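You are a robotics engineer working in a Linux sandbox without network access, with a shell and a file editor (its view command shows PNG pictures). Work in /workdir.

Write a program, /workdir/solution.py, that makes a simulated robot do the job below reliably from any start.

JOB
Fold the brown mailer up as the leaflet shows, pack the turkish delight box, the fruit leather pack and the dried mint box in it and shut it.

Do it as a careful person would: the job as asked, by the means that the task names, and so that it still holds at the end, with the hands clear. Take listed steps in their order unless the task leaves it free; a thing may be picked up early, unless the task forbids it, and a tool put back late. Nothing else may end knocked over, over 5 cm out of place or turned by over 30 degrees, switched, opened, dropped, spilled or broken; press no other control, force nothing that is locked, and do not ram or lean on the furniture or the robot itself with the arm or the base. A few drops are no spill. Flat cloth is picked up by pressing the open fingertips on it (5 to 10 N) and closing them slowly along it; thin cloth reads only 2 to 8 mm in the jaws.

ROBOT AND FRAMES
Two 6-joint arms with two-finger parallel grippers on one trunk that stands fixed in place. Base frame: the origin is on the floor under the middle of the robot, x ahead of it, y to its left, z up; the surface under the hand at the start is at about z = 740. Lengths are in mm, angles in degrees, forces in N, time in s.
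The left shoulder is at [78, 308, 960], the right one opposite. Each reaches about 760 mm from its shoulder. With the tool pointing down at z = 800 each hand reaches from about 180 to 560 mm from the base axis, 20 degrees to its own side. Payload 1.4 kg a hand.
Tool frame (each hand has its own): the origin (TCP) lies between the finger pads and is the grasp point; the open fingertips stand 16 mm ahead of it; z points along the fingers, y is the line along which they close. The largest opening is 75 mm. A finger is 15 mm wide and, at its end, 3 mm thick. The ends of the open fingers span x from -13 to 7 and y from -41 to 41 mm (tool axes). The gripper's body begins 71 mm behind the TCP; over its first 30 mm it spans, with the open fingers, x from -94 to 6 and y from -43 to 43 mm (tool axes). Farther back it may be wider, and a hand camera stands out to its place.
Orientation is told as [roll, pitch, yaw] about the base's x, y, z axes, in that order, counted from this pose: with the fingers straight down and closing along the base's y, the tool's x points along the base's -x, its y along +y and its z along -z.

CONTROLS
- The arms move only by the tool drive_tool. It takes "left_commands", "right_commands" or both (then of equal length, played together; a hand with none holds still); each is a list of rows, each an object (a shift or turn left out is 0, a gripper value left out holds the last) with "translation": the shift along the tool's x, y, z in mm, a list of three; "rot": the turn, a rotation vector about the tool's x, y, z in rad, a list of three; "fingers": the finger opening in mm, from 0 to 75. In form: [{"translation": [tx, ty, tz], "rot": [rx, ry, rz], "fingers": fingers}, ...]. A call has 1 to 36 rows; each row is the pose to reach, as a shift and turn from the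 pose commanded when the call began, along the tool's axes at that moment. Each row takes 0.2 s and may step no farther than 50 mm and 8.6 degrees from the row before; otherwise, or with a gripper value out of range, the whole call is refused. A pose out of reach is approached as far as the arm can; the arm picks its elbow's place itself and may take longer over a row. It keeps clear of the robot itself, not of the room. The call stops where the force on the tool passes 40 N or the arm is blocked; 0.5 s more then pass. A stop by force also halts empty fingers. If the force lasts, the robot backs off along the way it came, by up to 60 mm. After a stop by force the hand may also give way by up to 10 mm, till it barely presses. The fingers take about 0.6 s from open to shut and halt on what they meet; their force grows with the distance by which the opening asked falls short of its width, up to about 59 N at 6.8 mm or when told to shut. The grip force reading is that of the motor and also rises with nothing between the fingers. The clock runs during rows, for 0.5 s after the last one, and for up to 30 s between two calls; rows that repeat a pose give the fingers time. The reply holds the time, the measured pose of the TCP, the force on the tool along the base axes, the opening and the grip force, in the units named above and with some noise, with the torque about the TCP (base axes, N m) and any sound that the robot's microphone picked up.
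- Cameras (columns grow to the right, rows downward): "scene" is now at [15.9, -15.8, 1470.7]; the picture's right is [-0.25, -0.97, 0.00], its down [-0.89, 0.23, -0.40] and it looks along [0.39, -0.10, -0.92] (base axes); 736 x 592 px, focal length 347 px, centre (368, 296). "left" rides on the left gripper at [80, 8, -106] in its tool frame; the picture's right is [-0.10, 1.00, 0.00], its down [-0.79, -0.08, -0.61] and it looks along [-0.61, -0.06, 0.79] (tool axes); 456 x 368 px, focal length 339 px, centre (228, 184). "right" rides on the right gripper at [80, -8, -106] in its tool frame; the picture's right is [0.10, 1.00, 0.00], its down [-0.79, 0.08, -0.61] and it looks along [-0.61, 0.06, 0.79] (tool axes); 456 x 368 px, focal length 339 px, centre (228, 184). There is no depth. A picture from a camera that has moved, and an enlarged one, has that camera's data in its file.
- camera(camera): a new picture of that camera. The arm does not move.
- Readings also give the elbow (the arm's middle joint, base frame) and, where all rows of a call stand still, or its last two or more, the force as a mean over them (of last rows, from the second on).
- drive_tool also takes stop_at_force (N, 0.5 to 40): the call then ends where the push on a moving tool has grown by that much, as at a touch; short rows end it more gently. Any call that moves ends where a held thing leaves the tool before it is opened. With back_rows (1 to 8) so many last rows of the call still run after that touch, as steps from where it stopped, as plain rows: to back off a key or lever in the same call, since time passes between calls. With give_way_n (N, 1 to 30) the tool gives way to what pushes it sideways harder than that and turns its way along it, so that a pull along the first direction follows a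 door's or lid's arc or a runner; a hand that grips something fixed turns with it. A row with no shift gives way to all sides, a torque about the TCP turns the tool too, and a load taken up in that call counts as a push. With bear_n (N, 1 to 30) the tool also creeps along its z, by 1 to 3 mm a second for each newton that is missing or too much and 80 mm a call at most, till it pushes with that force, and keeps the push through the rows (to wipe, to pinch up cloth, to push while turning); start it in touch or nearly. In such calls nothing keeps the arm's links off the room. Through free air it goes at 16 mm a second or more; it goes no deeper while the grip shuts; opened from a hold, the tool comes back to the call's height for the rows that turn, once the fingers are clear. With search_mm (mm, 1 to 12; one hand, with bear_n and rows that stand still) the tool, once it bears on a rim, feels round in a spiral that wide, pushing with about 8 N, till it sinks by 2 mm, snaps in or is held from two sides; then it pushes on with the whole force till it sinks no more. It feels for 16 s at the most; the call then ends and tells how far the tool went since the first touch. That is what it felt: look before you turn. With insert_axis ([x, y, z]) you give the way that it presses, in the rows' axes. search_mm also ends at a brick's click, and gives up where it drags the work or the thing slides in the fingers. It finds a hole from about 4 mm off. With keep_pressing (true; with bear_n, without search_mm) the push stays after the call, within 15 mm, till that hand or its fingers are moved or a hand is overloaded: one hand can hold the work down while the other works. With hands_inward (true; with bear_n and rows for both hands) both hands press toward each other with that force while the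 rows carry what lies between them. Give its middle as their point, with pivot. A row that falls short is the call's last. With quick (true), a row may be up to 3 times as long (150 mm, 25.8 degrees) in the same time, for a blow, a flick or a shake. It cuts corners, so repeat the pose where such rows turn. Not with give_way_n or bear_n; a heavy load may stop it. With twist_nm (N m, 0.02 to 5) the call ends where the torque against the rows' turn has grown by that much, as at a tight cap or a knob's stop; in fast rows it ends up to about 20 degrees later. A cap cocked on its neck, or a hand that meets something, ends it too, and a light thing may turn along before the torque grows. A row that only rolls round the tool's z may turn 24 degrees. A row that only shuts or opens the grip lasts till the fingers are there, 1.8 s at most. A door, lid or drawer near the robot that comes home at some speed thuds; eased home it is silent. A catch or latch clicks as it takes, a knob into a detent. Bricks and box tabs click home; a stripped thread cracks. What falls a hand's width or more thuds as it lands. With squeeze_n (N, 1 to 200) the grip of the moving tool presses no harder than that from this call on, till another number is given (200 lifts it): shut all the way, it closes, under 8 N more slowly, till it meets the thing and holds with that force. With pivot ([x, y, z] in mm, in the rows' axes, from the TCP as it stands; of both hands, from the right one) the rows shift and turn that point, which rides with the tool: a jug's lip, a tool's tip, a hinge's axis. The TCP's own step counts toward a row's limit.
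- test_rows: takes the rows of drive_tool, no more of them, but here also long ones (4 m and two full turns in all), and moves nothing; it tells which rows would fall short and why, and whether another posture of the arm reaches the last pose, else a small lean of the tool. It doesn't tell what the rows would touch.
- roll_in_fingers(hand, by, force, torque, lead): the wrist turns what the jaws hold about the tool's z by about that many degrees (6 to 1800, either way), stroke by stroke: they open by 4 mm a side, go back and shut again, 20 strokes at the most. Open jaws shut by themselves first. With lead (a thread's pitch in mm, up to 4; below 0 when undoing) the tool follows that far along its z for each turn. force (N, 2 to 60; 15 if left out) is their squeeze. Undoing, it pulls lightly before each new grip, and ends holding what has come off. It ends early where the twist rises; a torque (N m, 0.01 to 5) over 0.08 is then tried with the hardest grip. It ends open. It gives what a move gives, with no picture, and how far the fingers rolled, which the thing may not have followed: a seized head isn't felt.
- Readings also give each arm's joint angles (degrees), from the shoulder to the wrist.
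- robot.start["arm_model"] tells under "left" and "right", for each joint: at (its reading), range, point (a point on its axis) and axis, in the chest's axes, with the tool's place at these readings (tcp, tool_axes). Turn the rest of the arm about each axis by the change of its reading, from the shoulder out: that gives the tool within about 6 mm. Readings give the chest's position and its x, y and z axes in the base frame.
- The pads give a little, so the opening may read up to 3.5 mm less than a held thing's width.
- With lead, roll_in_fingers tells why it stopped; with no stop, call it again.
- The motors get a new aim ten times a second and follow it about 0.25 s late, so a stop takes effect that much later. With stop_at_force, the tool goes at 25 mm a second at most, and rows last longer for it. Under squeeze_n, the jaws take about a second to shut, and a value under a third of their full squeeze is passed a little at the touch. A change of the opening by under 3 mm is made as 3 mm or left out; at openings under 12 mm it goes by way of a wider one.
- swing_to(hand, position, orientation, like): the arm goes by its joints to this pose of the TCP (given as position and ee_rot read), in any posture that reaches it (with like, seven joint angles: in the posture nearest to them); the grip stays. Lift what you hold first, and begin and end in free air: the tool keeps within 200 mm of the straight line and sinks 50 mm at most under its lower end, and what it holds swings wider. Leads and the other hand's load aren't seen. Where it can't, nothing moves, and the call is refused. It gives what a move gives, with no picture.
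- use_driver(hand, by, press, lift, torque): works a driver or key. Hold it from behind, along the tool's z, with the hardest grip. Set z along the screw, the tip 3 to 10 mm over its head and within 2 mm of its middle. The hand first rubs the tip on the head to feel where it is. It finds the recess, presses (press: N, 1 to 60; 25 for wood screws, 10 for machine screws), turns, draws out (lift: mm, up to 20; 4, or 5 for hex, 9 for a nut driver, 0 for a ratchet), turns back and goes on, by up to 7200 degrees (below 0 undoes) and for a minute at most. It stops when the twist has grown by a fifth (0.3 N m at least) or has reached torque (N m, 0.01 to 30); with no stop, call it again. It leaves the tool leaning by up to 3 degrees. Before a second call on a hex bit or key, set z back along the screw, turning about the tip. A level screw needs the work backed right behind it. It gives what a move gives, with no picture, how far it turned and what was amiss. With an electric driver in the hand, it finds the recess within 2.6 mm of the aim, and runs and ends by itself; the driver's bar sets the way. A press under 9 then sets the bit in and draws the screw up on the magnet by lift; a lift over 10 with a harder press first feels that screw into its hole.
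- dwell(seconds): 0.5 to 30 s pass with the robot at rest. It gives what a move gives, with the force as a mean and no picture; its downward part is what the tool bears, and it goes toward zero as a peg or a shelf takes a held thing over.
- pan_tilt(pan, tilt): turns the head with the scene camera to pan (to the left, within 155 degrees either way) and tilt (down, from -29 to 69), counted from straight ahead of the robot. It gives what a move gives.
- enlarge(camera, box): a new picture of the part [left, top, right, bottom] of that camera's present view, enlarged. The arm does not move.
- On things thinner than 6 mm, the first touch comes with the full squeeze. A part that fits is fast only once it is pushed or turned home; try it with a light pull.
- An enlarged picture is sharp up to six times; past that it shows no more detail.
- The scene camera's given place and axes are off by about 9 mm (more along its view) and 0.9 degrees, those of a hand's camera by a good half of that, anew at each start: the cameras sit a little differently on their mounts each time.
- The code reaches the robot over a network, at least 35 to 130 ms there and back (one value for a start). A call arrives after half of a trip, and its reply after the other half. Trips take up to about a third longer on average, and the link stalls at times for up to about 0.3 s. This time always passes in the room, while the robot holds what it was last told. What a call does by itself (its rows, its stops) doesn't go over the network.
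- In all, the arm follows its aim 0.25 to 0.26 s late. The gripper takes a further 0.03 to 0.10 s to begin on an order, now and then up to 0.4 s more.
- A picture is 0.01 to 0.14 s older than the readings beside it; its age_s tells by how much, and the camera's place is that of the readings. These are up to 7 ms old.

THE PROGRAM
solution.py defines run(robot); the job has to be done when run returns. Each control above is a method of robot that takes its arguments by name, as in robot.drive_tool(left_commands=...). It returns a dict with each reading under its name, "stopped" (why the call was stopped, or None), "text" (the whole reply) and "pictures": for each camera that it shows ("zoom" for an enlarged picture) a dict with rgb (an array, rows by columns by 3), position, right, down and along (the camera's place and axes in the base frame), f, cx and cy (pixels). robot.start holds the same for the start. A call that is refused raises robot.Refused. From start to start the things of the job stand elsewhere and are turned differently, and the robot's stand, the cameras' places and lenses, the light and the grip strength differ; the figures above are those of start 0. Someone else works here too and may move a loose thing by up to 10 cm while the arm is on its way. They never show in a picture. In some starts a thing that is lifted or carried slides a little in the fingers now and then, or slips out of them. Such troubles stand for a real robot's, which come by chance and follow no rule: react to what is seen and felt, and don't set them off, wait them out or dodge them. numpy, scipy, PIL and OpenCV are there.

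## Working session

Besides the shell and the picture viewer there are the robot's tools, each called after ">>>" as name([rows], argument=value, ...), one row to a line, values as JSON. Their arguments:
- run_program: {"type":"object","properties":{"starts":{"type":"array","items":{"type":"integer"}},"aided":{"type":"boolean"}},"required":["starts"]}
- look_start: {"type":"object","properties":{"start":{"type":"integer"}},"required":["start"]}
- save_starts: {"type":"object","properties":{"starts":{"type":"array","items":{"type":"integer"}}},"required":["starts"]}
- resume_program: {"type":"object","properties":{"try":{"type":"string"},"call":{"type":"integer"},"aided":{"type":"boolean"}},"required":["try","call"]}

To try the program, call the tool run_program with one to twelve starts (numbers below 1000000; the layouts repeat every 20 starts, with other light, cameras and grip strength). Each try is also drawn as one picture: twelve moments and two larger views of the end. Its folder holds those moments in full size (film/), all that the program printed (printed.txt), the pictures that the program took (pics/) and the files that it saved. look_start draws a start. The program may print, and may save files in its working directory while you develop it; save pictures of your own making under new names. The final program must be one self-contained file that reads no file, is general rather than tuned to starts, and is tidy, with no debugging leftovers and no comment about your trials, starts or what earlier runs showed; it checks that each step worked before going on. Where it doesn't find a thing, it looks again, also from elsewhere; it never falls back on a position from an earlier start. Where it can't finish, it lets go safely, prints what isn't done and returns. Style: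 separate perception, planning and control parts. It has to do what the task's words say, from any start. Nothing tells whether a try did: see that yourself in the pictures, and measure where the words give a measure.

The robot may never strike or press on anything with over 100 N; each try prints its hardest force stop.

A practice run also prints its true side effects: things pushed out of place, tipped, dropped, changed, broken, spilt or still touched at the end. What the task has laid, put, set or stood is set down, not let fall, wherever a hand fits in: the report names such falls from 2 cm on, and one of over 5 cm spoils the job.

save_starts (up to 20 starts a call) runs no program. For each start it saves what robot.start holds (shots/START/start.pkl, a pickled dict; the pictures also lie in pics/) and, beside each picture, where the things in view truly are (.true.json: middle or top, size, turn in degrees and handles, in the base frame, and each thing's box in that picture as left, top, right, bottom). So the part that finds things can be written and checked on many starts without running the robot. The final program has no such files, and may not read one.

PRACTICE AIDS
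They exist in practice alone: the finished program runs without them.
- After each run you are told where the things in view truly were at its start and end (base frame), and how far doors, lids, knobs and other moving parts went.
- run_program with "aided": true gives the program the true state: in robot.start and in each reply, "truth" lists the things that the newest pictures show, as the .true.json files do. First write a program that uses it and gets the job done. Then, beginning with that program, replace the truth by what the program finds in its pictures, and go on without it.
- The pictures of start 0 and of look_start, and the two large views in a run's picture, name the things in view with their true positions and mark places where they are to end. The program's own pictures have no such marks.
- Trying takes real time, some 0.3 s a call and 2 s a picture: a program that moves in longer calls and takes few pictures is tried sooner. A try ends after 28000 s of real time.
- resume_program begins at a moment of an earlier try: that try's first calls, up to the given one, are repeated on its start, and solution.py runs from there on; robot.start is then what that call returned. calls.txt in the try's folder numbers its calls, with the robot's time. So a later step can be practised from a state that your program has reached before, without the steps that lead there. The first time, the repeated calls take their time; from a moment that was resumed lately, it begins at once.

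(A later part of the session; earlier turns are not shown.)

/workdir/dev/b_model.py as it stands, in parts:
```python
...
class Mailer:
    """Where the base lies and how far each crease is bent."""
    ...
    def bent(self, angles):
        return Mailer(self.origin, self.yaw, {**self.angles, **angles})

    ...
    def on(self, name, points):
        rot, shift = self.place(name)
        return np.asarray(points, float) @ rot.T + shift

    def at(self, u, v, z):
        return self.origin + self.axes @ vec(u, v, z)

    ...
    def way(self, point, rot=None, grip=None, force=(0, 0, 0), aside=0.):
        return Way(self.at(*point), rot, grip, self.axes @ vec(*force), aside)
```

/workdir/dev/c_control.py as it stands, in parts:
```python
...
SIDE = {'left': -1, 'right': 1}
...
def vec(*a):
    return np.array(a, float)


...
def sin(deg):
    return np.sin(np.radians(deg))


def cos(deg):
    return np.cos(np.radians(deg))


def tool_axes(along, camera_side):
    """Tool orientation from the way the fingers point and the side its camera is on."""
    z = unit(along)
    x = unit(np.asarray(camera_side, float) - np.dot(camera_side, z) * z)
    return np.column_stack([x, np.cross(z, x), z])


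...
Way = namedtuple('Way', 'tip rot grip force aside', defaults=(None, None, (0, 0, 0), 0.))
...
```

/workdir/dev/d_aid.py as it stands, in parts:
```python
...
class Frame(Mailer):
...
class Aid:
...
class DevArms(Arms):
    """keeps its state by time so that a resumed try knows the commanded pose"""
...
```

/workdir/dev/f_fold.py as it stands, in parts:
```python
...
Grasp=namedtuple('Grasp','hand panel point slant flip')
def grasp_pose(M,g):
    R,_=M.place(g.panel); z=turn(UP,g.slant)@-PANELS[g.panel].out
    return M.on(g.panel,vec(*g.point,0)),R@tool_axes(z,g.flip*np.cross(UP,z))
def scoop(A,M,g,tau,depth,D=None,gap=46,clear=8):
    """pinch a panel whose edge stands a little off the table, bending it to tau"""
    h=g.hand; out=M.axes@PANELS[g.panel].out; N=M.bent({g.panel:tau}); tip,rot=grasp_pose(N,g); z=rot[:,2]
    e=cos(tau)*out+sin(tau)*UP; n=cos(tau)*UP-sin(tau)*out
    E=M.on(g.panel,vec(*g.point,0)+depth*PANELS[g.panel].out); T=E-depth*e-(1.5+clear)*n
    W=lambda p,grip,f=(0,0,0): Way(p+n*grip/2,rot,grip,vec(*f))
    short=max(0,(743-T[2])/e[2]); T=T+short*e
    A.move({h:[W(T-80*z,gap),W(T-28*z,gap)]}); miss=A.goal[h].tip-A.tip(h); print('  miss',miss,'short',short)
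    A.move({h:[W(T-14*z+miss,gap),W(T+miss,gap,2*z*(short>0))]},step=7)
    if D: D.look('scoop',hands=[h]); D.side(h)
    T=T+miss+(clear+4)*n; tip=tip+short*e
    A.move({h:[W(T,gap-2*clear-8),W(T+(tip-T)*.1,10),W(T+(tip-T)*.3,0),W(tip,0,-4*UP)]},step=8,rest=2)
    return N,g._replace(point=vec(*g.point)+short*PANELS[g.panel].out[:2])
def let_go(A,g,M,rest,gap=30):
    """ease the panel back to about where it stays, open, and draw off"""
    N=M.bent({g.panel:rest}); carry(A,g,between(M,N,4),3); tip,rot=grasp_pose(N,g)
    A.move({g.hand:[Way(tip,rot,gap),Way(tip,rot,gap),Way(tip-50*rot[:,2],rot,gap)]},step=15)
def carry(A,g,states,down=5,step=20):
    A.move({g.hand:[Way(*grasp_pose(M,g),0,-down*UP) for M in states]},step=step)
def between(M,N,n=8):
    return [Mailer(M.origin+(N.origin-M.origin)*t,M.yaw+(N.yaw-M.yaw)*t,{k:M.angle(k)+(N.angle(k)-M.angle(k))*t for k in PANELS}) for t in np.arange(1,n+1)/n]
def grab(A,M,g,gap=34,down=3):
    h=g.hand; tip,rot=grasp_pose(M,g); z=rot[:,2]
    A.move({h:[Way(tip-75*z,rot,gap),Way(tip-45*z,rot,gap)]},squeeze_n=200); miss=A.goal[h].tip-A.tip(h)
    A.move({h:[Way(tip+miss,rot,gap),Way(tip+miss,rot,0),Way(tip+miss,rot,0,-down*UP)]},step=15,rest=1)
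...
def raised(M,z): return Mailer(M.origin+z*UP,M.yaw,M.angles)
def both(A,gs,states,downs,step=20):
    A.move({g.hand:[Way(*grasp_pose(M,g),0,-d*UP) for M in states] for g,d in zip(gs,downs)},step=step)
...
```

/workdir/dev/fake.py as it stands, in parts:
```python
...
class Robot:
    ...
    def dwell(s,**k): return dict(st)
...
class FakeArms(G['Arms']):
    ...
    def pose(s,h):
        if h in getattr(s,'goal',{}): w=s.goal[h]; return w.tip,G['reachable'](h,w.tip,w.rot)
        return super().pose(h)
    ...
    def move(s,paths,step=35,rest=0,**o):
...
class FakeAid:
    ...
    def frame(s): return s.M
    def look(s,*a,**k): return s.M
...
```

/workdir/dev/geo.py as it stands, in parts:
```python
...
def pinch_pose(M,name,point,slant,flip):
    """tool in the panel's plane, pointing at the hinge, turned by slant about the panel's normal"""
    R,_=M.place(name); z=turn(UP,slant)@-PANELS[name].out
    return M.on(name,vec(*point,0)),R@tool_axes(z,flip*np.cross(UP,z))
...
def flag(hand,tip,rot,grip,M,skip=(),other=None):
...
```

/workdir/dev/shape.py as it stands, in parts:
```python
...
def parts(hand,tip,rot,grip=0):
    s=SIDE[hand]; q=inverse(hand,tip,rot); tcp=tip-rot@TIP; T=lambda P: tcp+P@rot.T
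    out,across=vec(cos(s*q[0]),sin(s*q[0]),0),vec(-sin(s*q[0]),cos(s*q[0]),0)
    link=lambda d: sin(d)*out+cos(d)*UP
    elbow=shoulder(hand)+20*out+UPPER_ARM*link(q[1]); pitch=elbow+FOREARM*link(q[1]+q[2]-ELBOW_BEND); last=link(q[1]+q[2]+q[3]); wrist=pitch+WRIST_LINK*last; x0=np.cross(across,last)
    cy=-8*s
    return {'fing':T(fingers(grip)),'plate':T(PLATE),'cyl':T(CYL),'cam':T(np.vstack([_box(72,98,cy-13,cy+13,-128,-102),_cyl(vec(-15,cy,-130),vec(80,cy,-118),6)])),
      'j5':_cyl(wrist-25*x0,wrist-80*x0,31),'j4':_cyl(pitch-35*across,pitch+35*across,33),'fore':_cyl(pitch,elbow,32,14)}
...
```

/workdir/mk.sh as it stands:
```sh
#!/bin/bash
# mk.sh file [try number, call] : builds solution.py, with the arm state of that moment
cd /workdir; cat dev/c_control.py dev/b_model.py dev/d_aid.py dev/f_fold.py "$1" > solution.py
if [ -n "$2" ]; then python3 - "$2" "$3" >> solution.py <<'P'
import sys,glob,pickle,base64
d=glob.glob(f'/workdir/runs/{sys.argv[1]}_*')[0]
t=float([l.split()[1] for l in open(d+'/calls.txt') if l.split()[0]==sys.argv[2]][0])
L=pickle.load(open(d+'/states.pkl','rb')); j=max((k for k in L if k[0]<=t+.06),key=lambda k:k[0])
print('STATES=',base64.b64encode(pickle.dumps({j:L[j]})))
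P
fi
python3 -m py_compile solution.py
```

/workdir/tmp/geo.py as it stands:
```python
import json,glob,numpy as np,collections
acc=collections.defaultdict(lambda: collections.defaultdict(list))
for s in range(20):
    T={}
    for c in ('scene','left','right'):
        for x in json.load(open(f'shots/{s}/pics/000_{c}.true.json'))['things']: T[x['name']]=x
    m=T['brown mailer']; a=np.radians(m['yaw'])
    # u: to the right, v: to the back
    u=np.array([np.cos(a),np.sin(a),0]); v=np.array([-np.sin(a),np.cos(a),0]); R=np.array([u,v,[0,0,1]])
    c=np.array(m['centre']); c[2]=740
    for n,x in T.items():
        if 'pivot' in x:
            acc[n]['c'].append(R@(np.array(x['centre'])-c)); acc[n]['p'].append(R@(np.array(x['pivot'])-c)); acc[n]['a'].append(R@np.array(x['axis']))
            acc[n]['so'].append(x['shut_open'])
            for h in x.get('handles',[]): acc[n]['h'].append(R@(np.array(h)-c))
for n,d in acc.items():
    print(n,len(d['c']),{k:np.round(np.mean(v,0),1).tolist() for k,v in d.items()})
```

```bash
cd /workdir && cat > tmp/t.py <<'E'
exec(open('/workdir/dev/geo.py').read())
A=range(0,95,10); print('raise back wall by left ear',list(A))
pre={'front wall':87,'right front ear':84,'left front ear':84,'left back ear':88,'right back ear':80,'left outer wall':35,'left wall top':15,'left inner wall':15}
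for x,y,yaw in ((400,-50,-90),(400,0,-90),(350,0,-90),(350,-50,-90),(350,50,-90)):
  M0=Mailer((x,y,740),yaw,pre)
  for f in (1,-1):
    print(x,y,yaw,f,*[f"{sl}:"+''.join(flag('left',*pinch_pose(M0.bent({'back wall':a}),'left back ear',(-122,95),sl,f),0,M0.bent({'back wall':a}),('left back ear',)) for a in A) for sl in (0,-15,-30,-45,-55)])
print('chain pre-fold by right hand')
S=[(5,25),(5,45),(5,62),(30,40),(60,30),(85,15),(85,22),(85,30)]
for x,y,yaw in ((400,-50,-90),(400,0,-90),(350,0,-90),(400,50,-90)):
  M0=Mailer((x,y,740),yaw,{'front wall':87,'right front ear':84,'right back ear':70}); P=parts('left',*pinch_pose(M0,'front wall',(-72,-98),40,1))
  def one(t1,t2,sl,f):
      M=M0.bent({'right outer wall':t1,'right wall top':t2,'right inner wall':t2}); return flag('right',*pinch_pose(M,'right inner wall',(205,0),sl,f),0,M,('right inner wall',),P)
  print(x,y,yaw,*[f"{sl}:"+''.join(one(a,b,sl,1) for a,b in S) for sl in (0,-15,-30)])
E
python3 tmp/t.py
```

```text
raise back wall by left ear [0, 10, 20, 30, 40, 50, 60, 70, 80, 90]
400 -50 -90 1 0:6666666666 -15:6666666666 -30:RR66666666 -45:RRR6666666 -55:RRRR666666
400 -50 -90 -1 0:R######tt4 -15:RR######tt -30:RRR######c -45:RRRRR##### -55:RRRRR3cccc
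400 0 -90 1 0:6666666666 -15:6666666666 -30:R666666666 -45:RR66666666 -55:RRR6666666
400 0 -90 -1 0:#######t44 -15:RR######tt -30:RRR######c -45:RRRR###### -55:RRRRRccccc
350 0 -90 1 0:6666666666 -15:6666666666 -30:6666666666 -45:R666666666 -55:RR66666666
350 0 -90 -1 0:#######t44 -15:3#######t4 -30:RR#######c -45:RRR####### -55:RRRRcccccc
350 -50 -90 1 0:6666666666 -15:6666666666 -30:R666666666 -45:RR66666666 -55:RRR6666666
350 -50 -90 -1 0:#######t44 -15:R#######tt -30:RR#######c -45:RRRR###### -55:RRRR4ccccc
350 50 -90 1 0:6666666666 -15:6666666666 -30:6666666666 -45:R666666666 -55:RR66666666
350 50 -90 -1 0:#######t44 -15:########t4 -30:R4#######c -45:RRR####### -55:RRRRcccccc
chain pre-fold by right handTraceback (most recent call last):
  File "/workdir/tmp/t.py", line 11, in <module>
    M0=Mailer((x,y,740),yaw,{'front wall':87,'right front ear':84,'right back ear':70}); P=parts('left',*pinch_pose(M0,'front wall',(-72,-98),40,1))
                                                                                           ~~~~~^^^^^^^^^^^^^^^^^^^^^^^^^^^^^^^^^^^^^^^^^^^^^^^^^^^^
  File "<string>", line 28, in parts
TypeError: 'NoneType' object is not subscriptable
```

```bash
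cd /workdir && sed -i 's/(-72,-98),40,1)/(-72,-98),-40,1)/; s/^for x,y,yaw in ((400,-50,-90),(400,0,-90),(350,0,-90),(350,-50,-90),(350,50,-90)):/for x,y,yaw in ():/' tmp/t.py && cat >> tmp/t.py <<'E'
def roll_pose(M,hand,t1,t2,L,r1,back=30,v=0,slack=0):
    s=SIDE[hand]; N=M.bent({hand+' outer wall':t1,hand+' wall top':t2,hand+' inner wall':t2})
    P1=N.on(hand+' inner wall',vec(s*(165.2+r1),v,-1.5)); y=M.axes@vec(s*cos(L),0,-sin(L))
    K=np.vstack([N.on(hand+' outer wall',[[s*158.3,v,-1.5]]),N.on(hand+' wall top',[[s*165.2,v,-1.5]])])
    w=min(75,((K-P1)@y).max()+slack); down=M.axes@vec(-s*sin(L),0,-cos(L)); z=cos(back)*down+sin(back)*M.axes[:,1]
    return N,P1+y*w/2,tool_axes(z,-M.axes[:,1]),w
print('roll')
R=[(46,32,40,48,30),(55,42,40,48,20),(65,45,35,48,0),(88,48,25,48,0),(90,60,15,48,0),(90,75,8,48,0),(90,90,0,48,0)]
for x,y,yaw in ((400,-50,-90),(400,0,-90),(350,0,-90),(400,50,-90)):
  M0=Mailer((x,y,740),yaw,{'front wall':87,'right front ear':88,'right back ear':88,'back wall':88,'left back ear':88,'left front ear':84})
  P=parts('left',*pinch_pose(M0,'left back ear',(-122,95),-42,-1))
  for back in (20,30,40):
    o=[roll_pose(M0,'right',a,b,L,r,back,0,sl) for a,b,L,r,sl in R]
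    print(x,y,back,''.join(flag('right',t,r,w,N,('right inner wall','right wall top','right outer wall','right front ear','right back ear'),P) for N,t,r,w in o),[round(w) for *_,w in o],[round(gap(parts('right',t,r,w),P)[0]) for N,t,r,w in o])
E
python3 tmp/t.py
```

```text
raise back wall by left ear [0, 10, 20, 30, 40, 50, 60, 70, 80, 90]
chain pre-fold by right hand
400 -50 -90 0:######4R -15:######a4 -30:##c###aa
400 0 -90 0:##4#44RR -15:######4R -30:##c###a4
350 0 -90 0:######4R -15:######44 -30:##c##aa4
400 50 -90 0:##R#RRRR -15:######RR -30:##c###aR
roll
400 -50 20 ###cccc [75, 75, 55, 51, 43, 28, 10] [173, 144, 126, 93, 80, 86, 78]
400 -50 30 ####### [75, 75, 55, 51, 43, 28, 10] [172, 143, 126, 91, 79, 73, 61]
400 -50 40 ####### [75, 75, 55, 51, 43, 28, 10] [172, 143, 126, 88, 77, 63, 53]
400 0 20 ###cccc [75, 75, 55, 51, 43, 28, 10] [173, 144, 126, 93, 80, 85, 74]
400 0 30 ####### [75, 75, 55, 51, 43, 28, 10] [172, 143, 126, 91, 79, 68, 56]
400 0 40 ####### [75, 75, 55, 51, 43, 28, 10] [172, 143, 126, 88, 76, 64, 55]
350 0 20 ###cccc [75, 75, 55, 51, 43, 28, 10] [173, 144, 126, 93, 80, 78, 66]
350 0 30 ####### [75, 75, 55, 51, 43, 28, 10] [172, 143, 126, 91, 76, 59, 47]
350 0 40 ####### [75, 75, 55, 51, 43, 28, 10] [172, 143, 126, 88, 67, 55, 47]
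400 50 20 ###cccc [75, 75, 55, 51, 43, 28, 10] [173, 144, 126, 93, 80, 81, 70]
400 50 30 ####### [75, 75, 55, 51, 43, 28, 10] [172, 143, 126, 91, 79, 67, 56]
400 50 40 ####### [75, 75, 55, 51, 43, 28, 10] [172, 143, 126, 88, 77, 69, 62]
```

```bash
cd /workdir && tail -1 runs/036_start7/calls.txt; python3 - <<'E'
s=open('/workdir/dev/f_fold.py').read()
s=s.replace("def scoop(A,M,g,tau,depth,D=None,gap=46,clear=8):","def scoop(A,M,g,tau,depth,D=None,gap=46,clear=8,angles=None):").replace("N=M.bent({g.panel:tau}); tip,rot=grasp_pose(N,g); z=rot[:,2]","N=M.bent(angles or {g.panel:tau}); tip,rot=grasp_pose(N,g); z=rot[:,2]")
s=s.replace("""    N=M.bent({g.panel:rest}); carry(A,g,between(M,N,4),3); tip,rot=grasp_pose(N,g)
    A.move({g.hand:[Way(tip,rot,gap),Way(tip,rot,gap),Way(tip-50*rot[:,2],rot,gap)]},step=15)""","""    N=M.bent(rest if isinstance(rest,dict) else {g.panel:rest}); carry(A,g,between(M,N,4),2); release(A,g.hand,gap)
def release(A,h,gap=30):
    tip,rot=A.pose(h); A.move({h:[Way(tip,rot,0),Way(tip,rot,gap),Way(tip,rot,gap),Way(tip-55*rot[:,2],rot,gap)]},step=15,squeeze_n=200)""")
s+='''def chain(h,t1,t2): return {h+' outer wall':t1,h+' wall top':t2,h+' inner wall':t2}
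def park(A,h,M):
    s=SIDE[h]; tip,rot=A.goal[h][:2]; p=M.inv(tip)
    A.move({h:[Way(M.at(p[0],p[1],max(p[2],150)),rot),Way(vec(330,-s*290,910),tool_axes((0,0,-1),(-1,0,0)))]})
def anchor(A,M,h,u,slant):
    s=SIDE[h]; g=Grasp(h,'front wall',(s*u,-98),s*slant,-s); grab(A,M,g,down=8); return g
def front_ear(A,D,M,h,to=143):
    s=SIDE[h]; n=h+' front ear'; g=Grasp(h,n,(s*122,-97),-s*77,s); N=M.bent({n:8,'front wall':88})
    grab(A,N,g); N2=N.bent({n:to}); carry(A,g,between(N,N2,10),1); A.robot.dwell(seconds=6); D.look(n,hands=[h])
    let_go(A,g,N2,85,24)
def back_ear(A,D,M,an,h,to=120):
    s=SIDE[h]; n=h+' back ear'; g=Grasp(h,n,(s*120,85),-s*17,s)
    carry(A,an,[raised(M,58)],-1)
    N,g=scoop(A,raised(M,34),g,55,22,gap=64,clear=14)
    N=raised(N,-34); both(A,[an,g],[N],[5,3])
    N2=N.bent({n:to}); carry(A,g,between(N,N2,6),4); A.robot.dwell(seconds=6); D.look(n,hands=[h])
    let_go(A,g,N2,72,24)
def side_wall(A,D,M,an,h,t1=86,t2=60):
    s=SIDE[h]; g=Grasp(h,h+' inner wall',(s*205,0),-s*15,s)
    carry(A,an,[raised(M,58)],-1)
    N,g=scoop(A,raised(M,50),g,55,22,gap=64,clear=14,angles=chain(h,5,25))
    N=raised(N,-50); both(A,[an,g],[N],[5,3]); release(A,an.hand); park(A,an.hand,M); D.look('side',hands=[h])
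    for a,b in ((5,t2),(t1,(120-t1)/2)):
        N2=N.bent(chain(h,a,b)); carry(A,g,between(N,N2,6),3); N=N2; A.robot.dwell(seconds=4); D.look((a,b),hands=[h])
    let_go(A,g,N,chain(h,.63*(t1-12),.6*(t2-12)),24)
'''
open('/workdir/dev/f_fold.py','w').write(s)
E
cat > dev/x.py <<'E'
def run(robot):
    A=DevArms(robot); D=Aid(robot,A); M=D.frame()
    park(A,'right',M)
    an=Grasp('left','front wall',(-72,-98),-40,1); G=Frame(372,0,-90,M.angles); carry(A,an,between(raised(M,8),raised(G,8),3)+[G],1)
    release(A,'left'); park(A,'left',M); M=D.look('moved',hands=[])
    an=anchor(A,M,'right',55,36); M=D.look('anchor',hands=[])
    front_ear(A,D,M,'left'); M=D.look('free',hands=[])
    A.move({'left':[M.way((-130,-30,150))]})
    back_ear(A,D,M,an,'left'); M=D.look('free',hands=[])
    A.move({'left':[M.way((-200,30,150))]})
    side_wall(A,D,M,an,'left',70,40); park(A,'left',M); M=D.look('free',hands=[])
    an=anchor(A,M,'left',25,15); M=D.look('anchor',hands=[])
    side_wall(A,D,M,an,'right'); park(A,'right',M); M=D.look('free',hands=[])
E
./mk.sh dev/x.py 036 131 && python3 dev/fake.py 372 0 -90 "{'front wall':87}" 2>&1 | tail
```

```text
131 207.8 s enlarge
move 9 carry:429 ARMS 13 ('plate', 'plate', 19)/20
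dry run done
```

```bash
cd /workdir && sed -i "s/g=Grasp(h,'front wall',(s\*u,-98),s\*slant,-s)/g=Grasp(h,'front wall',(s*u,-100),s*slant,-s)/; s/(s\*122,-97),-s\*77,s/(s*122,-97),-s*80,s/" dev/f_fold.py && sed -i "s/anchor(A,M,'right',55,36)/anchor(A,M,'right',61,40)/" dev/x.py && ./mk.sh dev/x.py 036 131 && python3 dev/fake.py 372 0 -90 "{'front wall':87}" 2>&1 | tail
```

```text
move 9 carry:429 ARMS 21 ('plate', 'plate', 19)/20
dry run done
```

```bash
cd /workdir; ls; ls dev runs; cat mk.sh; cat dev/x.py
```

```text
__pycache__
dev
mk.sh
pics
runs
shots
solution.py
start0
tmp
z.sh
dev:
b_model.py
c_control.py
d_aid.py
e1.py
e2.py
e3.py
e4.py
f_fold.py
fake.py
geo.py
io.py
kin.py
lib0.py
mont.py
rect.py
shape.py
x.py

runs:
002_start2
003_start7
004_start7
005_start7
006_start7
007_start7
008_start7
009_start7
010_start7
011_start7
012_start7
013_start7
014_start7
015_start7
016_start7
017_start7
018_start7
019_start7
020_start7
021_start7
022_start7
023_start7
024_start7
025_start7
026_start7
027_start7
028_start7
029_start7
030_start7
031_start7
032_start7
033_start7
034_start7
035_start7
036_start7
#!/bin/bash
# mk.sh file [try number, call] : builds solution.py, with the arm state of that moment
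cd /workdir; cat dev/c_control.py dev/b_model.py dev/d_aid.py dev/f_fold.py "$1" > solution.py
if [ -n "$2" ]; then python3 - "$2" "$3" >> solution.py <<'P'
import sys,glob,pickle,base64
d=glob.glob(f'/workdir/runs/{sys.argv[1]}_*')[0]
t=float([l.split()[1] for l in open(d+'/calls.txt') if l.split()[0]==sys.argv[2]][0])
L=pickle.load(open(d+'/states.pkl','rb')); j=max((k for k in L if k[0]<=t+.06),key=lambda k:k[0])
print('STATES=',base64.b64encode(pickle.dumps({j:L[j]})))
P
fi
python3 -m py_compile solution.py
def run(robot):
    A=DevArms(robot); D=Aid(robot,A); M=D.frame()
    park(A,'right',M)
    an=Grasp('left','front wall',(-72,-98),-40,1); G=Frame(372,0,-90,M.angles); carry(A,an,between(raised(M,8),raised(G,8),3)+[G],1)
    release(A,'left'); park(A,'left',M); M=D.look('moved',hands=[])
    an=anchor(A,M,'right',61,40); M=D.look('anchor',hands=[])
    front_ear(A,D,M,'left'); M=D.look('free',hands=[])
    A.move({'left':[M.way((-130,-30,150))]})
    back_ear(A,D,M,an,'left'); M=D.look('free',hands=[])
    A.move({'left':[M.way((-200,30,150))]})
    side_wall(A,D,M,an,'left',70,40); park(A,'left',M); M=D.look('free',hands=[])
    an=anchor(A,M,'left',25,15); M=D.look('anchor',hands=[])
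    side_wall(A,D,M,an,'right'); park(A,'right',M); M=D.look('free',hands=[])
```

```bash
cd /workdir; cat dev/c_control.py dev/b_model.py dev/d_aid.py
```

```text
import numpy as np
from collections import namedtuple
from scipy.spatial.transform import Rotation

HANDS = ('left', 'right')
SIDE = {'left': -1, 'right': 1}
OTHER = {'left': 'right', 'right': 'left'}
UP = np.array([0., 0., 1.])


def vec(*a):
    return np.array(a, float)


def unit(a):
    a = np.asarray(a, float)
    return a / np.linalg.norm(a)


def turn(axis, deg):
    return Rotation.from_rotvec(unit(axis) * np.radians(deg)).as_matrix()


def rotvec(m):
    return Rotation.from_matrix(m).as_rotvec()


def sin(deg):
    return np.sin(np.radians(deg))


def cos(deg):
    return np.cos(np.radians(deg))


def tool_axes(along, camera_side):
    """Tool orientation from the way the fingers point and the side its camera is on."""
    z = unit(along)
    x = unit(np.asarray(camera_side, float) - np.dot(camera_side, z) * z)
    return np.column_stack([x, np.cross(z, x), z])


# ---------------------------------------------------------------- kinematics

UPPER_ARM, FOREARM, WRIST_LINK, ELBOW_BEND = 264.0, 252.2, 74.0, 13.76
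TIP = vec(0, 0, 16)                     # fingertips in the tool frame
WRIST = vec(-44.1, 0, -166.3)           # wrist centre in the tool frame
POINTING_DOWN = np.diag([-1., 1., -1.])
JOINT_RANGE = np.array([[-148, 173], [-88, 118], [24, 175], [-88, 88], [2, 178], [-118, 118]], float)
JOINT_STIFFNESS = vec(80, 80, 80, 11, 11, 11)          # N m / rad
JOINT_DEAD_BAND = vec(.3, .65, .45, .4, .4, .1)        # degrees lost to friction


def shoulder(hand):
    return vec(60, -300 * SIDE[hand], 960)


def inverse(hand, tip, rot):
    """Joint angles that put the fingertips at tip, or None out of reach."""
    s = SIDE[hand]
    wrist = tip + rot @ (WRIST - TIP) - shoulder(hand)
    swing = np.degrees(np.arctan2(wrist[1], wrist[0]))
    out, across = vec(cos(swing), sin(swing), 0), vec(-sin(swing), cos(swing), 0)
    z = rot[:, 2]
    link = unit(z - (z @ across) * across)
    joint = wrist - WRIST_LINK * link
    r, h = joint @ out - 20, joint[2]
    d = np.hypot(r, h)
    if d >= UPPER_ARM + FOREARM:
        return None
    lift = 90 - np.degrees(np.arctan2(h, r) + np.arccos((UPPER_ARM ** 2 + d * d - FOREARM ** 2) / (2 * UPPER_ARM * d)))
    elbow = 180 + ELBOW_BEND - np.degrees(np.arccos((UPPER_ARM ** 2 + FOREARM ** 2 - d * d) / (2 * UPPER_ARM * FOREARM)))
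    pitch = 180 - np.degrees(np.arctan2(link @ out, -link[2])) - lift - elbow
    yaw = 90 - s * np.degrees(np.arctan2(z @ across, z @ link))
    x0 = np.cross(across, link)
    roll = s * np.degrees(np.arctan2(rot[:, 0] @ np.cross(z, x0), rot[:, 0] @ x0))
    return vec(s * swing, lift, elbow, pitch, yaw, roll)


def forward(hand, q, aside=0.):
    """Fingertip place, tool orientation and the Jacobian (m / rad) of a point so far aside along the closing line."""
    s = SIDE[hand]
    out, across = vec(cos(s * q[0]), sin(s * q[0]), 0), vec(-sin(s * q[0]), cos(s * q[0]), 0)

    def link(deg):
        return sin(deg) * out + cos(deg) * UP
    base = shoulder(hand)
    lift = base + 20 * out
    elbow = lift + UPPER_ARM * link(q[1])
    pitch = elbow + FOREARM * link(q[1] + q[2] - ELBOW_BEND)
    last = link(q[1] + q[2] + q[3])
    wrist = pitch + WRIST_LINK * last
    z = cos(s * (90 - q[4])) * last + sin(s * (90 - q[4])) * across
    x0 = np.cross(across, last)
    x = cos(s * q[5]) * x0 + sin(s * q[5]) * np.cross(z, x0)
    rot = np.column_stack([x, np.cross(z, x), z])
    tip = wrist - rot @ (WRIST - TIP)
    axes = [(base, s * UP), (lift, across), (elbow, across), (pitch, across), (wrist, s * x0), (wrist, s * z)]
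    return tip, rot, np.column_stack([np.cross(a, tip + aside * rot[:, 1] - o) / 1000 for o, a in axes])


def joint_margin(hand, tip, rot):
    q = inverse(hand, tip, rot)
    return -90. if q is None else min((q - JOINT_RANGE[:, 0]).min(), (JOINT_RANGE[:, 1] - q).min())


def reachable(hand, tip, rot, margin=4):
    """The orientation, leaned outward as little as the arm needs to reach tip."""
    across = np.cross(tip - shoulder(hand), UP)
    for lean in np.arange(0, 60, .5):
        leaned = turn(across, lean) @ rot
        if joint_margin(hand, tip, leaned) >= margin:
            return leaned
    raise Failure('a place is out of reach of the %s hand: %s' % (hand, np.round(tip)))


# ------------------------------------------------------------------- control

class Failure(Exception):
    """A step that could not be done."""


Way = namedtuple('Way', 'tip rot grip force aside', defaults=(None, None, (0, 0, 0), 0.))
Way.__doc__ = 'Where the fingertips shall be, the tool orientation, the opening and the force to exert there.'


class Arms:
    """Moves the fingertips along paths, aiming off by what friction and the wanted force bend the soft joints."""

    def __init__(self, robot):
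        self.robot = robot
        self.reading = robot.start
        self.aim, self.goal, self.drift = {}, {}, {}
        for hand in HANDS:
            self.restart(hand)

    def restart(self, hand):
        self.aim[hand] = self.pose(hand)
        self.goal[hand] = Way(*self.pose(hand), self.goal[hand].grip if hand in self.goal else self.width(hand), np.zeros(3))
        self.drift[hand] = np.zeros(6)

    def pose(self, hand):
        rot = Rotation.from_euler('xyz', self.reading[hand + '_ee_rot'], degrees=True).as_matrix() @ POINTING_DOWN
        return np.array(self.reading[hand + '_position']) + rot @ TIP, rot

    def tip(self, hand):
        return self.pose(hand)[0]

    def width(self, hand):
        return float(np.clip(self.reading[hand + '_gripper_width'], 0, 75))

    def force(self, hand):
        return np.array(self.reading.get(hand + '_mean force', self.reading[hand + '_force']))

    def push(self, hand):
        """The force that the fingertips exert, reckoned from how far the joints are bent."""
        q = inverse(hand, *self.pose(hand))
        bent = inverse(hand, *self.aim[hand]) - q - self.drift[hand]
        noise = JOINT_STIFFNESS * np.radians(JOINT_DEAD_BAND + .1)
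        return np.linalg.lstsq(forward(hand, q, self.goal[hand].aside)[2].T / noise[:, None], JOINT_STIFFNESS * np.radians(bent) / noise, rcond=None)[0]

    def _steps(self, hand, path, step):
        steps, a = [], self.goal[hand]
        for b in path:
            b = Way(np.asarray(b.tip, float), a.rot if b.rot is None else b.rot,
                    a.grip if b.grip is None else b.grip, np.asarray(b.force, float), b.aside)
            spin = rotvec(a.rot.T @ b.rot)
            n = int(np.ceil(max(1, np.linalg.norm(b.tip - a.tip) / step, np.linalg.norm(b.force - a.force) / (1 + step / 6),
                                np.degrees(np.linalg.norm(spin)) / min(7, 2 + step / 3), abs(b.grip - a.grip) / 25)))
            for t in np.arange(1, n + 1) / n:
                steps.append(Way(a.tip + t * (b.tip - a.tip), a.rot @ Rotation.from_rotvec(t * spin).as_matrix(),
                                 a.grip + t * (b.grip - a.grip), a.force + t * (b.force - a.force), a.aside + t * (b.aside - a.aside)))
            a = b
        return steps

    def _aims(self, hand, steps):
        last = self.goal[hand]
        before = inverse(hand, last.tip, reachable(hand, last.tip, last.rot, 0 if joint_margin(hand, last.tip, last.rot) < 0 else 4))
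        aims, drift, (tip0, rot0) = [], self.drift[hand], self.aim[hand]
        for way in steps:
            q = inverse(hand, way.tip, reachable(hand, way.tip, way.rot))
            drift = np.clip(drift + 3 * (q - before), -JOINT_DEAD_BAND, JOINT_DEAD_BAND)
            before = q
            bend = np.degrees(forward(hand, q, way.aside)[2].T @ way.force / JOINT_STIFFNESS)
            tip, rot, _ = forward(hand, np.clip(q + drift + bend, JOINT_RANGE[:, 0] - [0, 0, 6, 0, 0, 0], JOINT_RANGE[:, 1]))
            spin = rotvec(rot0.T @ rot)
            n = int(np.ceil(max(1, np.linalg.norm(tip - tip0) / 46, np.degrees(np.linalg.norm(spin)) / 8.3)))
            for t in np.arange(1, n + 1) / n:
                aims.append((tip0 + t * (tip - tip0), rot0 @ Rotation.from_rotvec(t * spin).as_matrix(), way, drift))
            tip0, rot0 = tip, rot
        return aims

    def move(self, paths, step=35, rest=0, **options):
        """Play {hand: [Way, ...]} at up to step mm a row, then rest for so many rows."""
        aims = {hand: self._aims(hand, self._steps(hand, path, step)) for hand, path in paths.items()}
        count = max(len(a) for a in aims.values()) + rest
        for first in range(0, count, 36):
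            rows, ends = {}, {}
            for hand, a in aims.items():
                tip0, rot0 = self.aim[hand]
                chunk = [a[min(i, len(a) - 1)] for i in range(first, min(first + 36, count))]
                rows[hand + '_commands'] = [
                    {'translation': (rot0.T @ (tip - rot @ TIP - tip0) + TIP).tolist(),
                     'rot': rotvec(rot0.T @ rot).tolist(), 'fingers': float(way.grip)} for tip, rot, way, _ in chunk]
                ends[hand] = chunk[-1]
            self.reading = self.robot.drive_tool(**rows, **options)
            for hand, (tip, rot, way, drift) in ends.items():
                self.aim[hand], self.goal[hand], self.drift[hand] = (tip, rot), way, drift
            self.after(ends)
        return self.reading

    def after(self, ends):
        text = self.reading['text']
        if self.reading['stopped'] or 'short' in text:
            print('!!!', self.reading['stopped'], [l for l in text.split('\n') if not l.startswith(('left_', 'right_', 'chest', 'head', 'time'))])
            for hand in ends:
                self.restart(hand)
            raise Failure('stopped')
        extra = [l for l in text.split('\n') if not l.startswith(('left', 'right', 'chest', 'head', 'time'))]
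        if extra: print('   >>', extra)


# -------------------------------------------------------------- the mailer

CARD = 3.0
Panel = namedtuple('Panel', 'parent hinge out outline')


def _both_sides(half):
    return half + [(-u, v) for u, v in half[::-1]]


def _panels():
    """The blank laid flat: u to the right, v toward the lid. Each panel turns up about its hinge."""
    ear = [(90, 120), (118, 117.6), (142.2, 103.8), (142.2, 63.5), (138.4, 59.6), (90, 59.5)]
    wing = [(81.7, 124.4), (90, 125.6), (99.6, 129.7), (110, 136.8), (118.7, 145.6), (127.5, 156.8), (137, 170.3),
            (137, 205), (81.7, 224.4)]
    table = {
        'base': (None, (0, 0), (0, 0), _both_sides([(93.4, -56.5), (93.4, 56.5)])),
        'front wall': ('base', (0, -56.5), (0, -1), _both_sides([(90, -56.5), (90, -121.5)])),
        'back wall': ('base', (0, 56.5), (0, 1), _both_sides([(90, 56.5), (90, 121.5)])),
        'lid': ('back wall', (0, 121.5), (0, 1), _both_sides([(81.7, 121.5), (81.7, 231.8)])),
        'tuck flap': ('lid', (0, 231.8), (0, 1), _both_sides([(77.2, 231.8), (77.2, 271), (71.5, 285), (57, 291)]))}
    for hand, s in SIDE.items():
        def side(name, parent, hinge, outline):
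            table[hand + name] = (parent, (s * hinge, 0), (s, 0), [(s * u, v) for u, v in outline])
        side(' front ear', 'front wall', 90, [(u, -v) for u, v in ear])
        side(' back ear', 'back wall', 90, ear)
        side(' lid wing', 'lid', 81.7, wing)
        side(' outer wall', 'base', 93.4, [(93.4, -58), (158.3, -58), (158.3, 58), (93.4, 58)])
        side(' wall top', hand + ' outer wall', 158.3, [(158.3, -56), (165.2, -56), (165.2, 56), (158.3, 56)])
        side(' inner wall', hand + ' wall top', 165.2, [(165.2, -54), (227.5, -50.7), (227.5, 50.7), (165.2, 54)])
    return {name: Panel(parent, vec(*hinge, 0), vec(*out, 0), np.array([(u, v, 0) for u, v in outline], float))
            for name, (parent, hinge, out, outline) in table.items()}


PANELS = _panels()


class Mailer:
    """Where the base lies and how far each crease is bent."""

    def __init__(self, origin, yaw, angles=None):
        self.origin, self.yaw, self.angles = np.asarray(origin, float), yaw, dict(angles or {})
        self.axes = turn(UP, yaw)

    def bent(self, angles):
        return Mailer(self.origin, self.yaw, {**self.angles, **angles})

    def angle(self, name):
        return self.angles.get(name, 0.)

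    def place(self, name):
        """Rotation and shift that take the flat panel, with z counted from its middle layer, to its present place."""
        panel = PANELS[name]
        if panel.parent is None:
            return self.axes, self.origin + CARD / 2 * UP
        rot, shift = self.place(panel.parent)
        fold = turn(np.cross(panel.out, UP), self.angle(name))
        return rot @ fold, shift + rot @ (panel.hinge - fold @ panel.hinge)

    def on(self, name, points):
        rot, shift = self.place(name)
        return np.asarray(points, float) @ rot.T + shift

    def at(self, u, v, z):
        return self.origin + self.axes @ vec(u, v, z)

    def local(self, point):
        return (np.asarray(point) - self.origin) @ self.axes

    def tool(self, along, camera_side):
        return self.axes @ tool_axes(along, camera_side)

    def way(self, point, rot=None, grip=None, force=(0, 0, 0), aside=0.):
        return Way(self.at(*point), rot, grip, self.axes @ vec(*force), aside)
import pickle
np.set_printoptions(precision=1, suppress=True, linewidth=200)
class Frame(Mailer):
    def __init__(s,x,y,yaw,angles=None):
        super().__init__((x,y,740),yaw,angles); s.R=s.axes; s.o=s.origin; s.P=s.at; s.inv=s.local
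SHORT={'front wall':'F','back wall':'B','lid':'lid','tuck flap':'tuck'}
class Aid:
    def __init__(s,robot,arms):
        s.robot=robot; s.arms=arms; s.T={}; s.cam=None; s.note(robot.start)
    def note(s,r):
        s.new={t['name']:t for t in r.get('truth',[])}; s.T.update(s.new)
        if 'scene' in r.get('pictures',{}): s.cam=r['pictures']['scene']
    def frame(s):
        if 'brown mailer' not in s.T: s.note(s.robot.camera(camera='scene'))
        t=s.T['brown mailer']; return Frame(t['centre'][0],t['centre'][1],t['yaw'],{n[13:]:t['now'] for n,t in s.T.items() if 'now' in t})
    def look(s,tag='',P=(0,20,50),half=120,hands=HANDS):
        if s.cam is None: s.note(s.robot.camera(camera='scene'))
        c=s.cam; M=s.frame(); d=M.P(*P)-c['position']; z=d@c['along']; x=c['cx']+c['f']*(d@c['right'])/z; y=c['cy']+c['f']*(d@c['down'])/z
        x=np.clip(x,half,736-half); y=np.clip(y,half*.8,592-half*.8)
        s.note(s.robot.enlarge(camera='scene',box=[int(x-half),int(y-half*.8),int(x+half),int(y+half*.8)])); M=s.frame()
        A={SHORT.get(n[13:],''.join(w[0] for w in n[13:].split())):round(t['now']) for n,t in sorted(s.new.items()) if 'now' in t and abs(t['now'])>0.6}
        m=s.T['brown mailer']
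        print(f"[{tag}]",' '.join(f'{k}={v}' for k,v in A.items()),'|',m['centre'],m['yaw'],m['tilt'],'|',*[f"{h[0]}:{M.inv(s.arms.tip(h))} e{M.R.T@(s.arms.tip(h)-s.arms.goal[h].tip)} w{s.arms.width(h)} F{M.R.T@s.arms.push(h)}" for h in hands])
        return M
    def side(s,h): s.robot.enlarge(camera=h,box=[100,100,380,324])
import base64
class DevArms(Arms):
    """keeps its state by time so that a resumed try knows the commanded pose"""
    def __init__(s,robot):
        super().__init__(robot); s.log={}
        t=robot.start['time_s']
        if t>0:
            k=(tuple(robot.start['left_position']),tuple(robot.start['right_position']))
            L=pickle.loads(base64.b64decode(STATES)); j=min(L,key=lambda j:abs(j[0]-t)+np.abs(np.array(j[1:])-k).sum())
            s.aim,g,s.drift,s.extra=L[j]; s.goal={h:Way(*w) for h,w in g.items()}; print('state',j[0],t,np.abs(np.array(j[1:])-k).max().round(2))
    extra=None
    def after(s,ends):
        r=s.reading
        s.log[(round(r['time_s'],1),tuple(r['left_position']),tuple(r['right_position']))]=(dict(s.aim),{h:tuple(w) for h,w in s.goal.items()},dict(s.drift),s.extra)
        pickle.dump(s.log,open('states.pkl','wb'))
        super().after(ends)
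```

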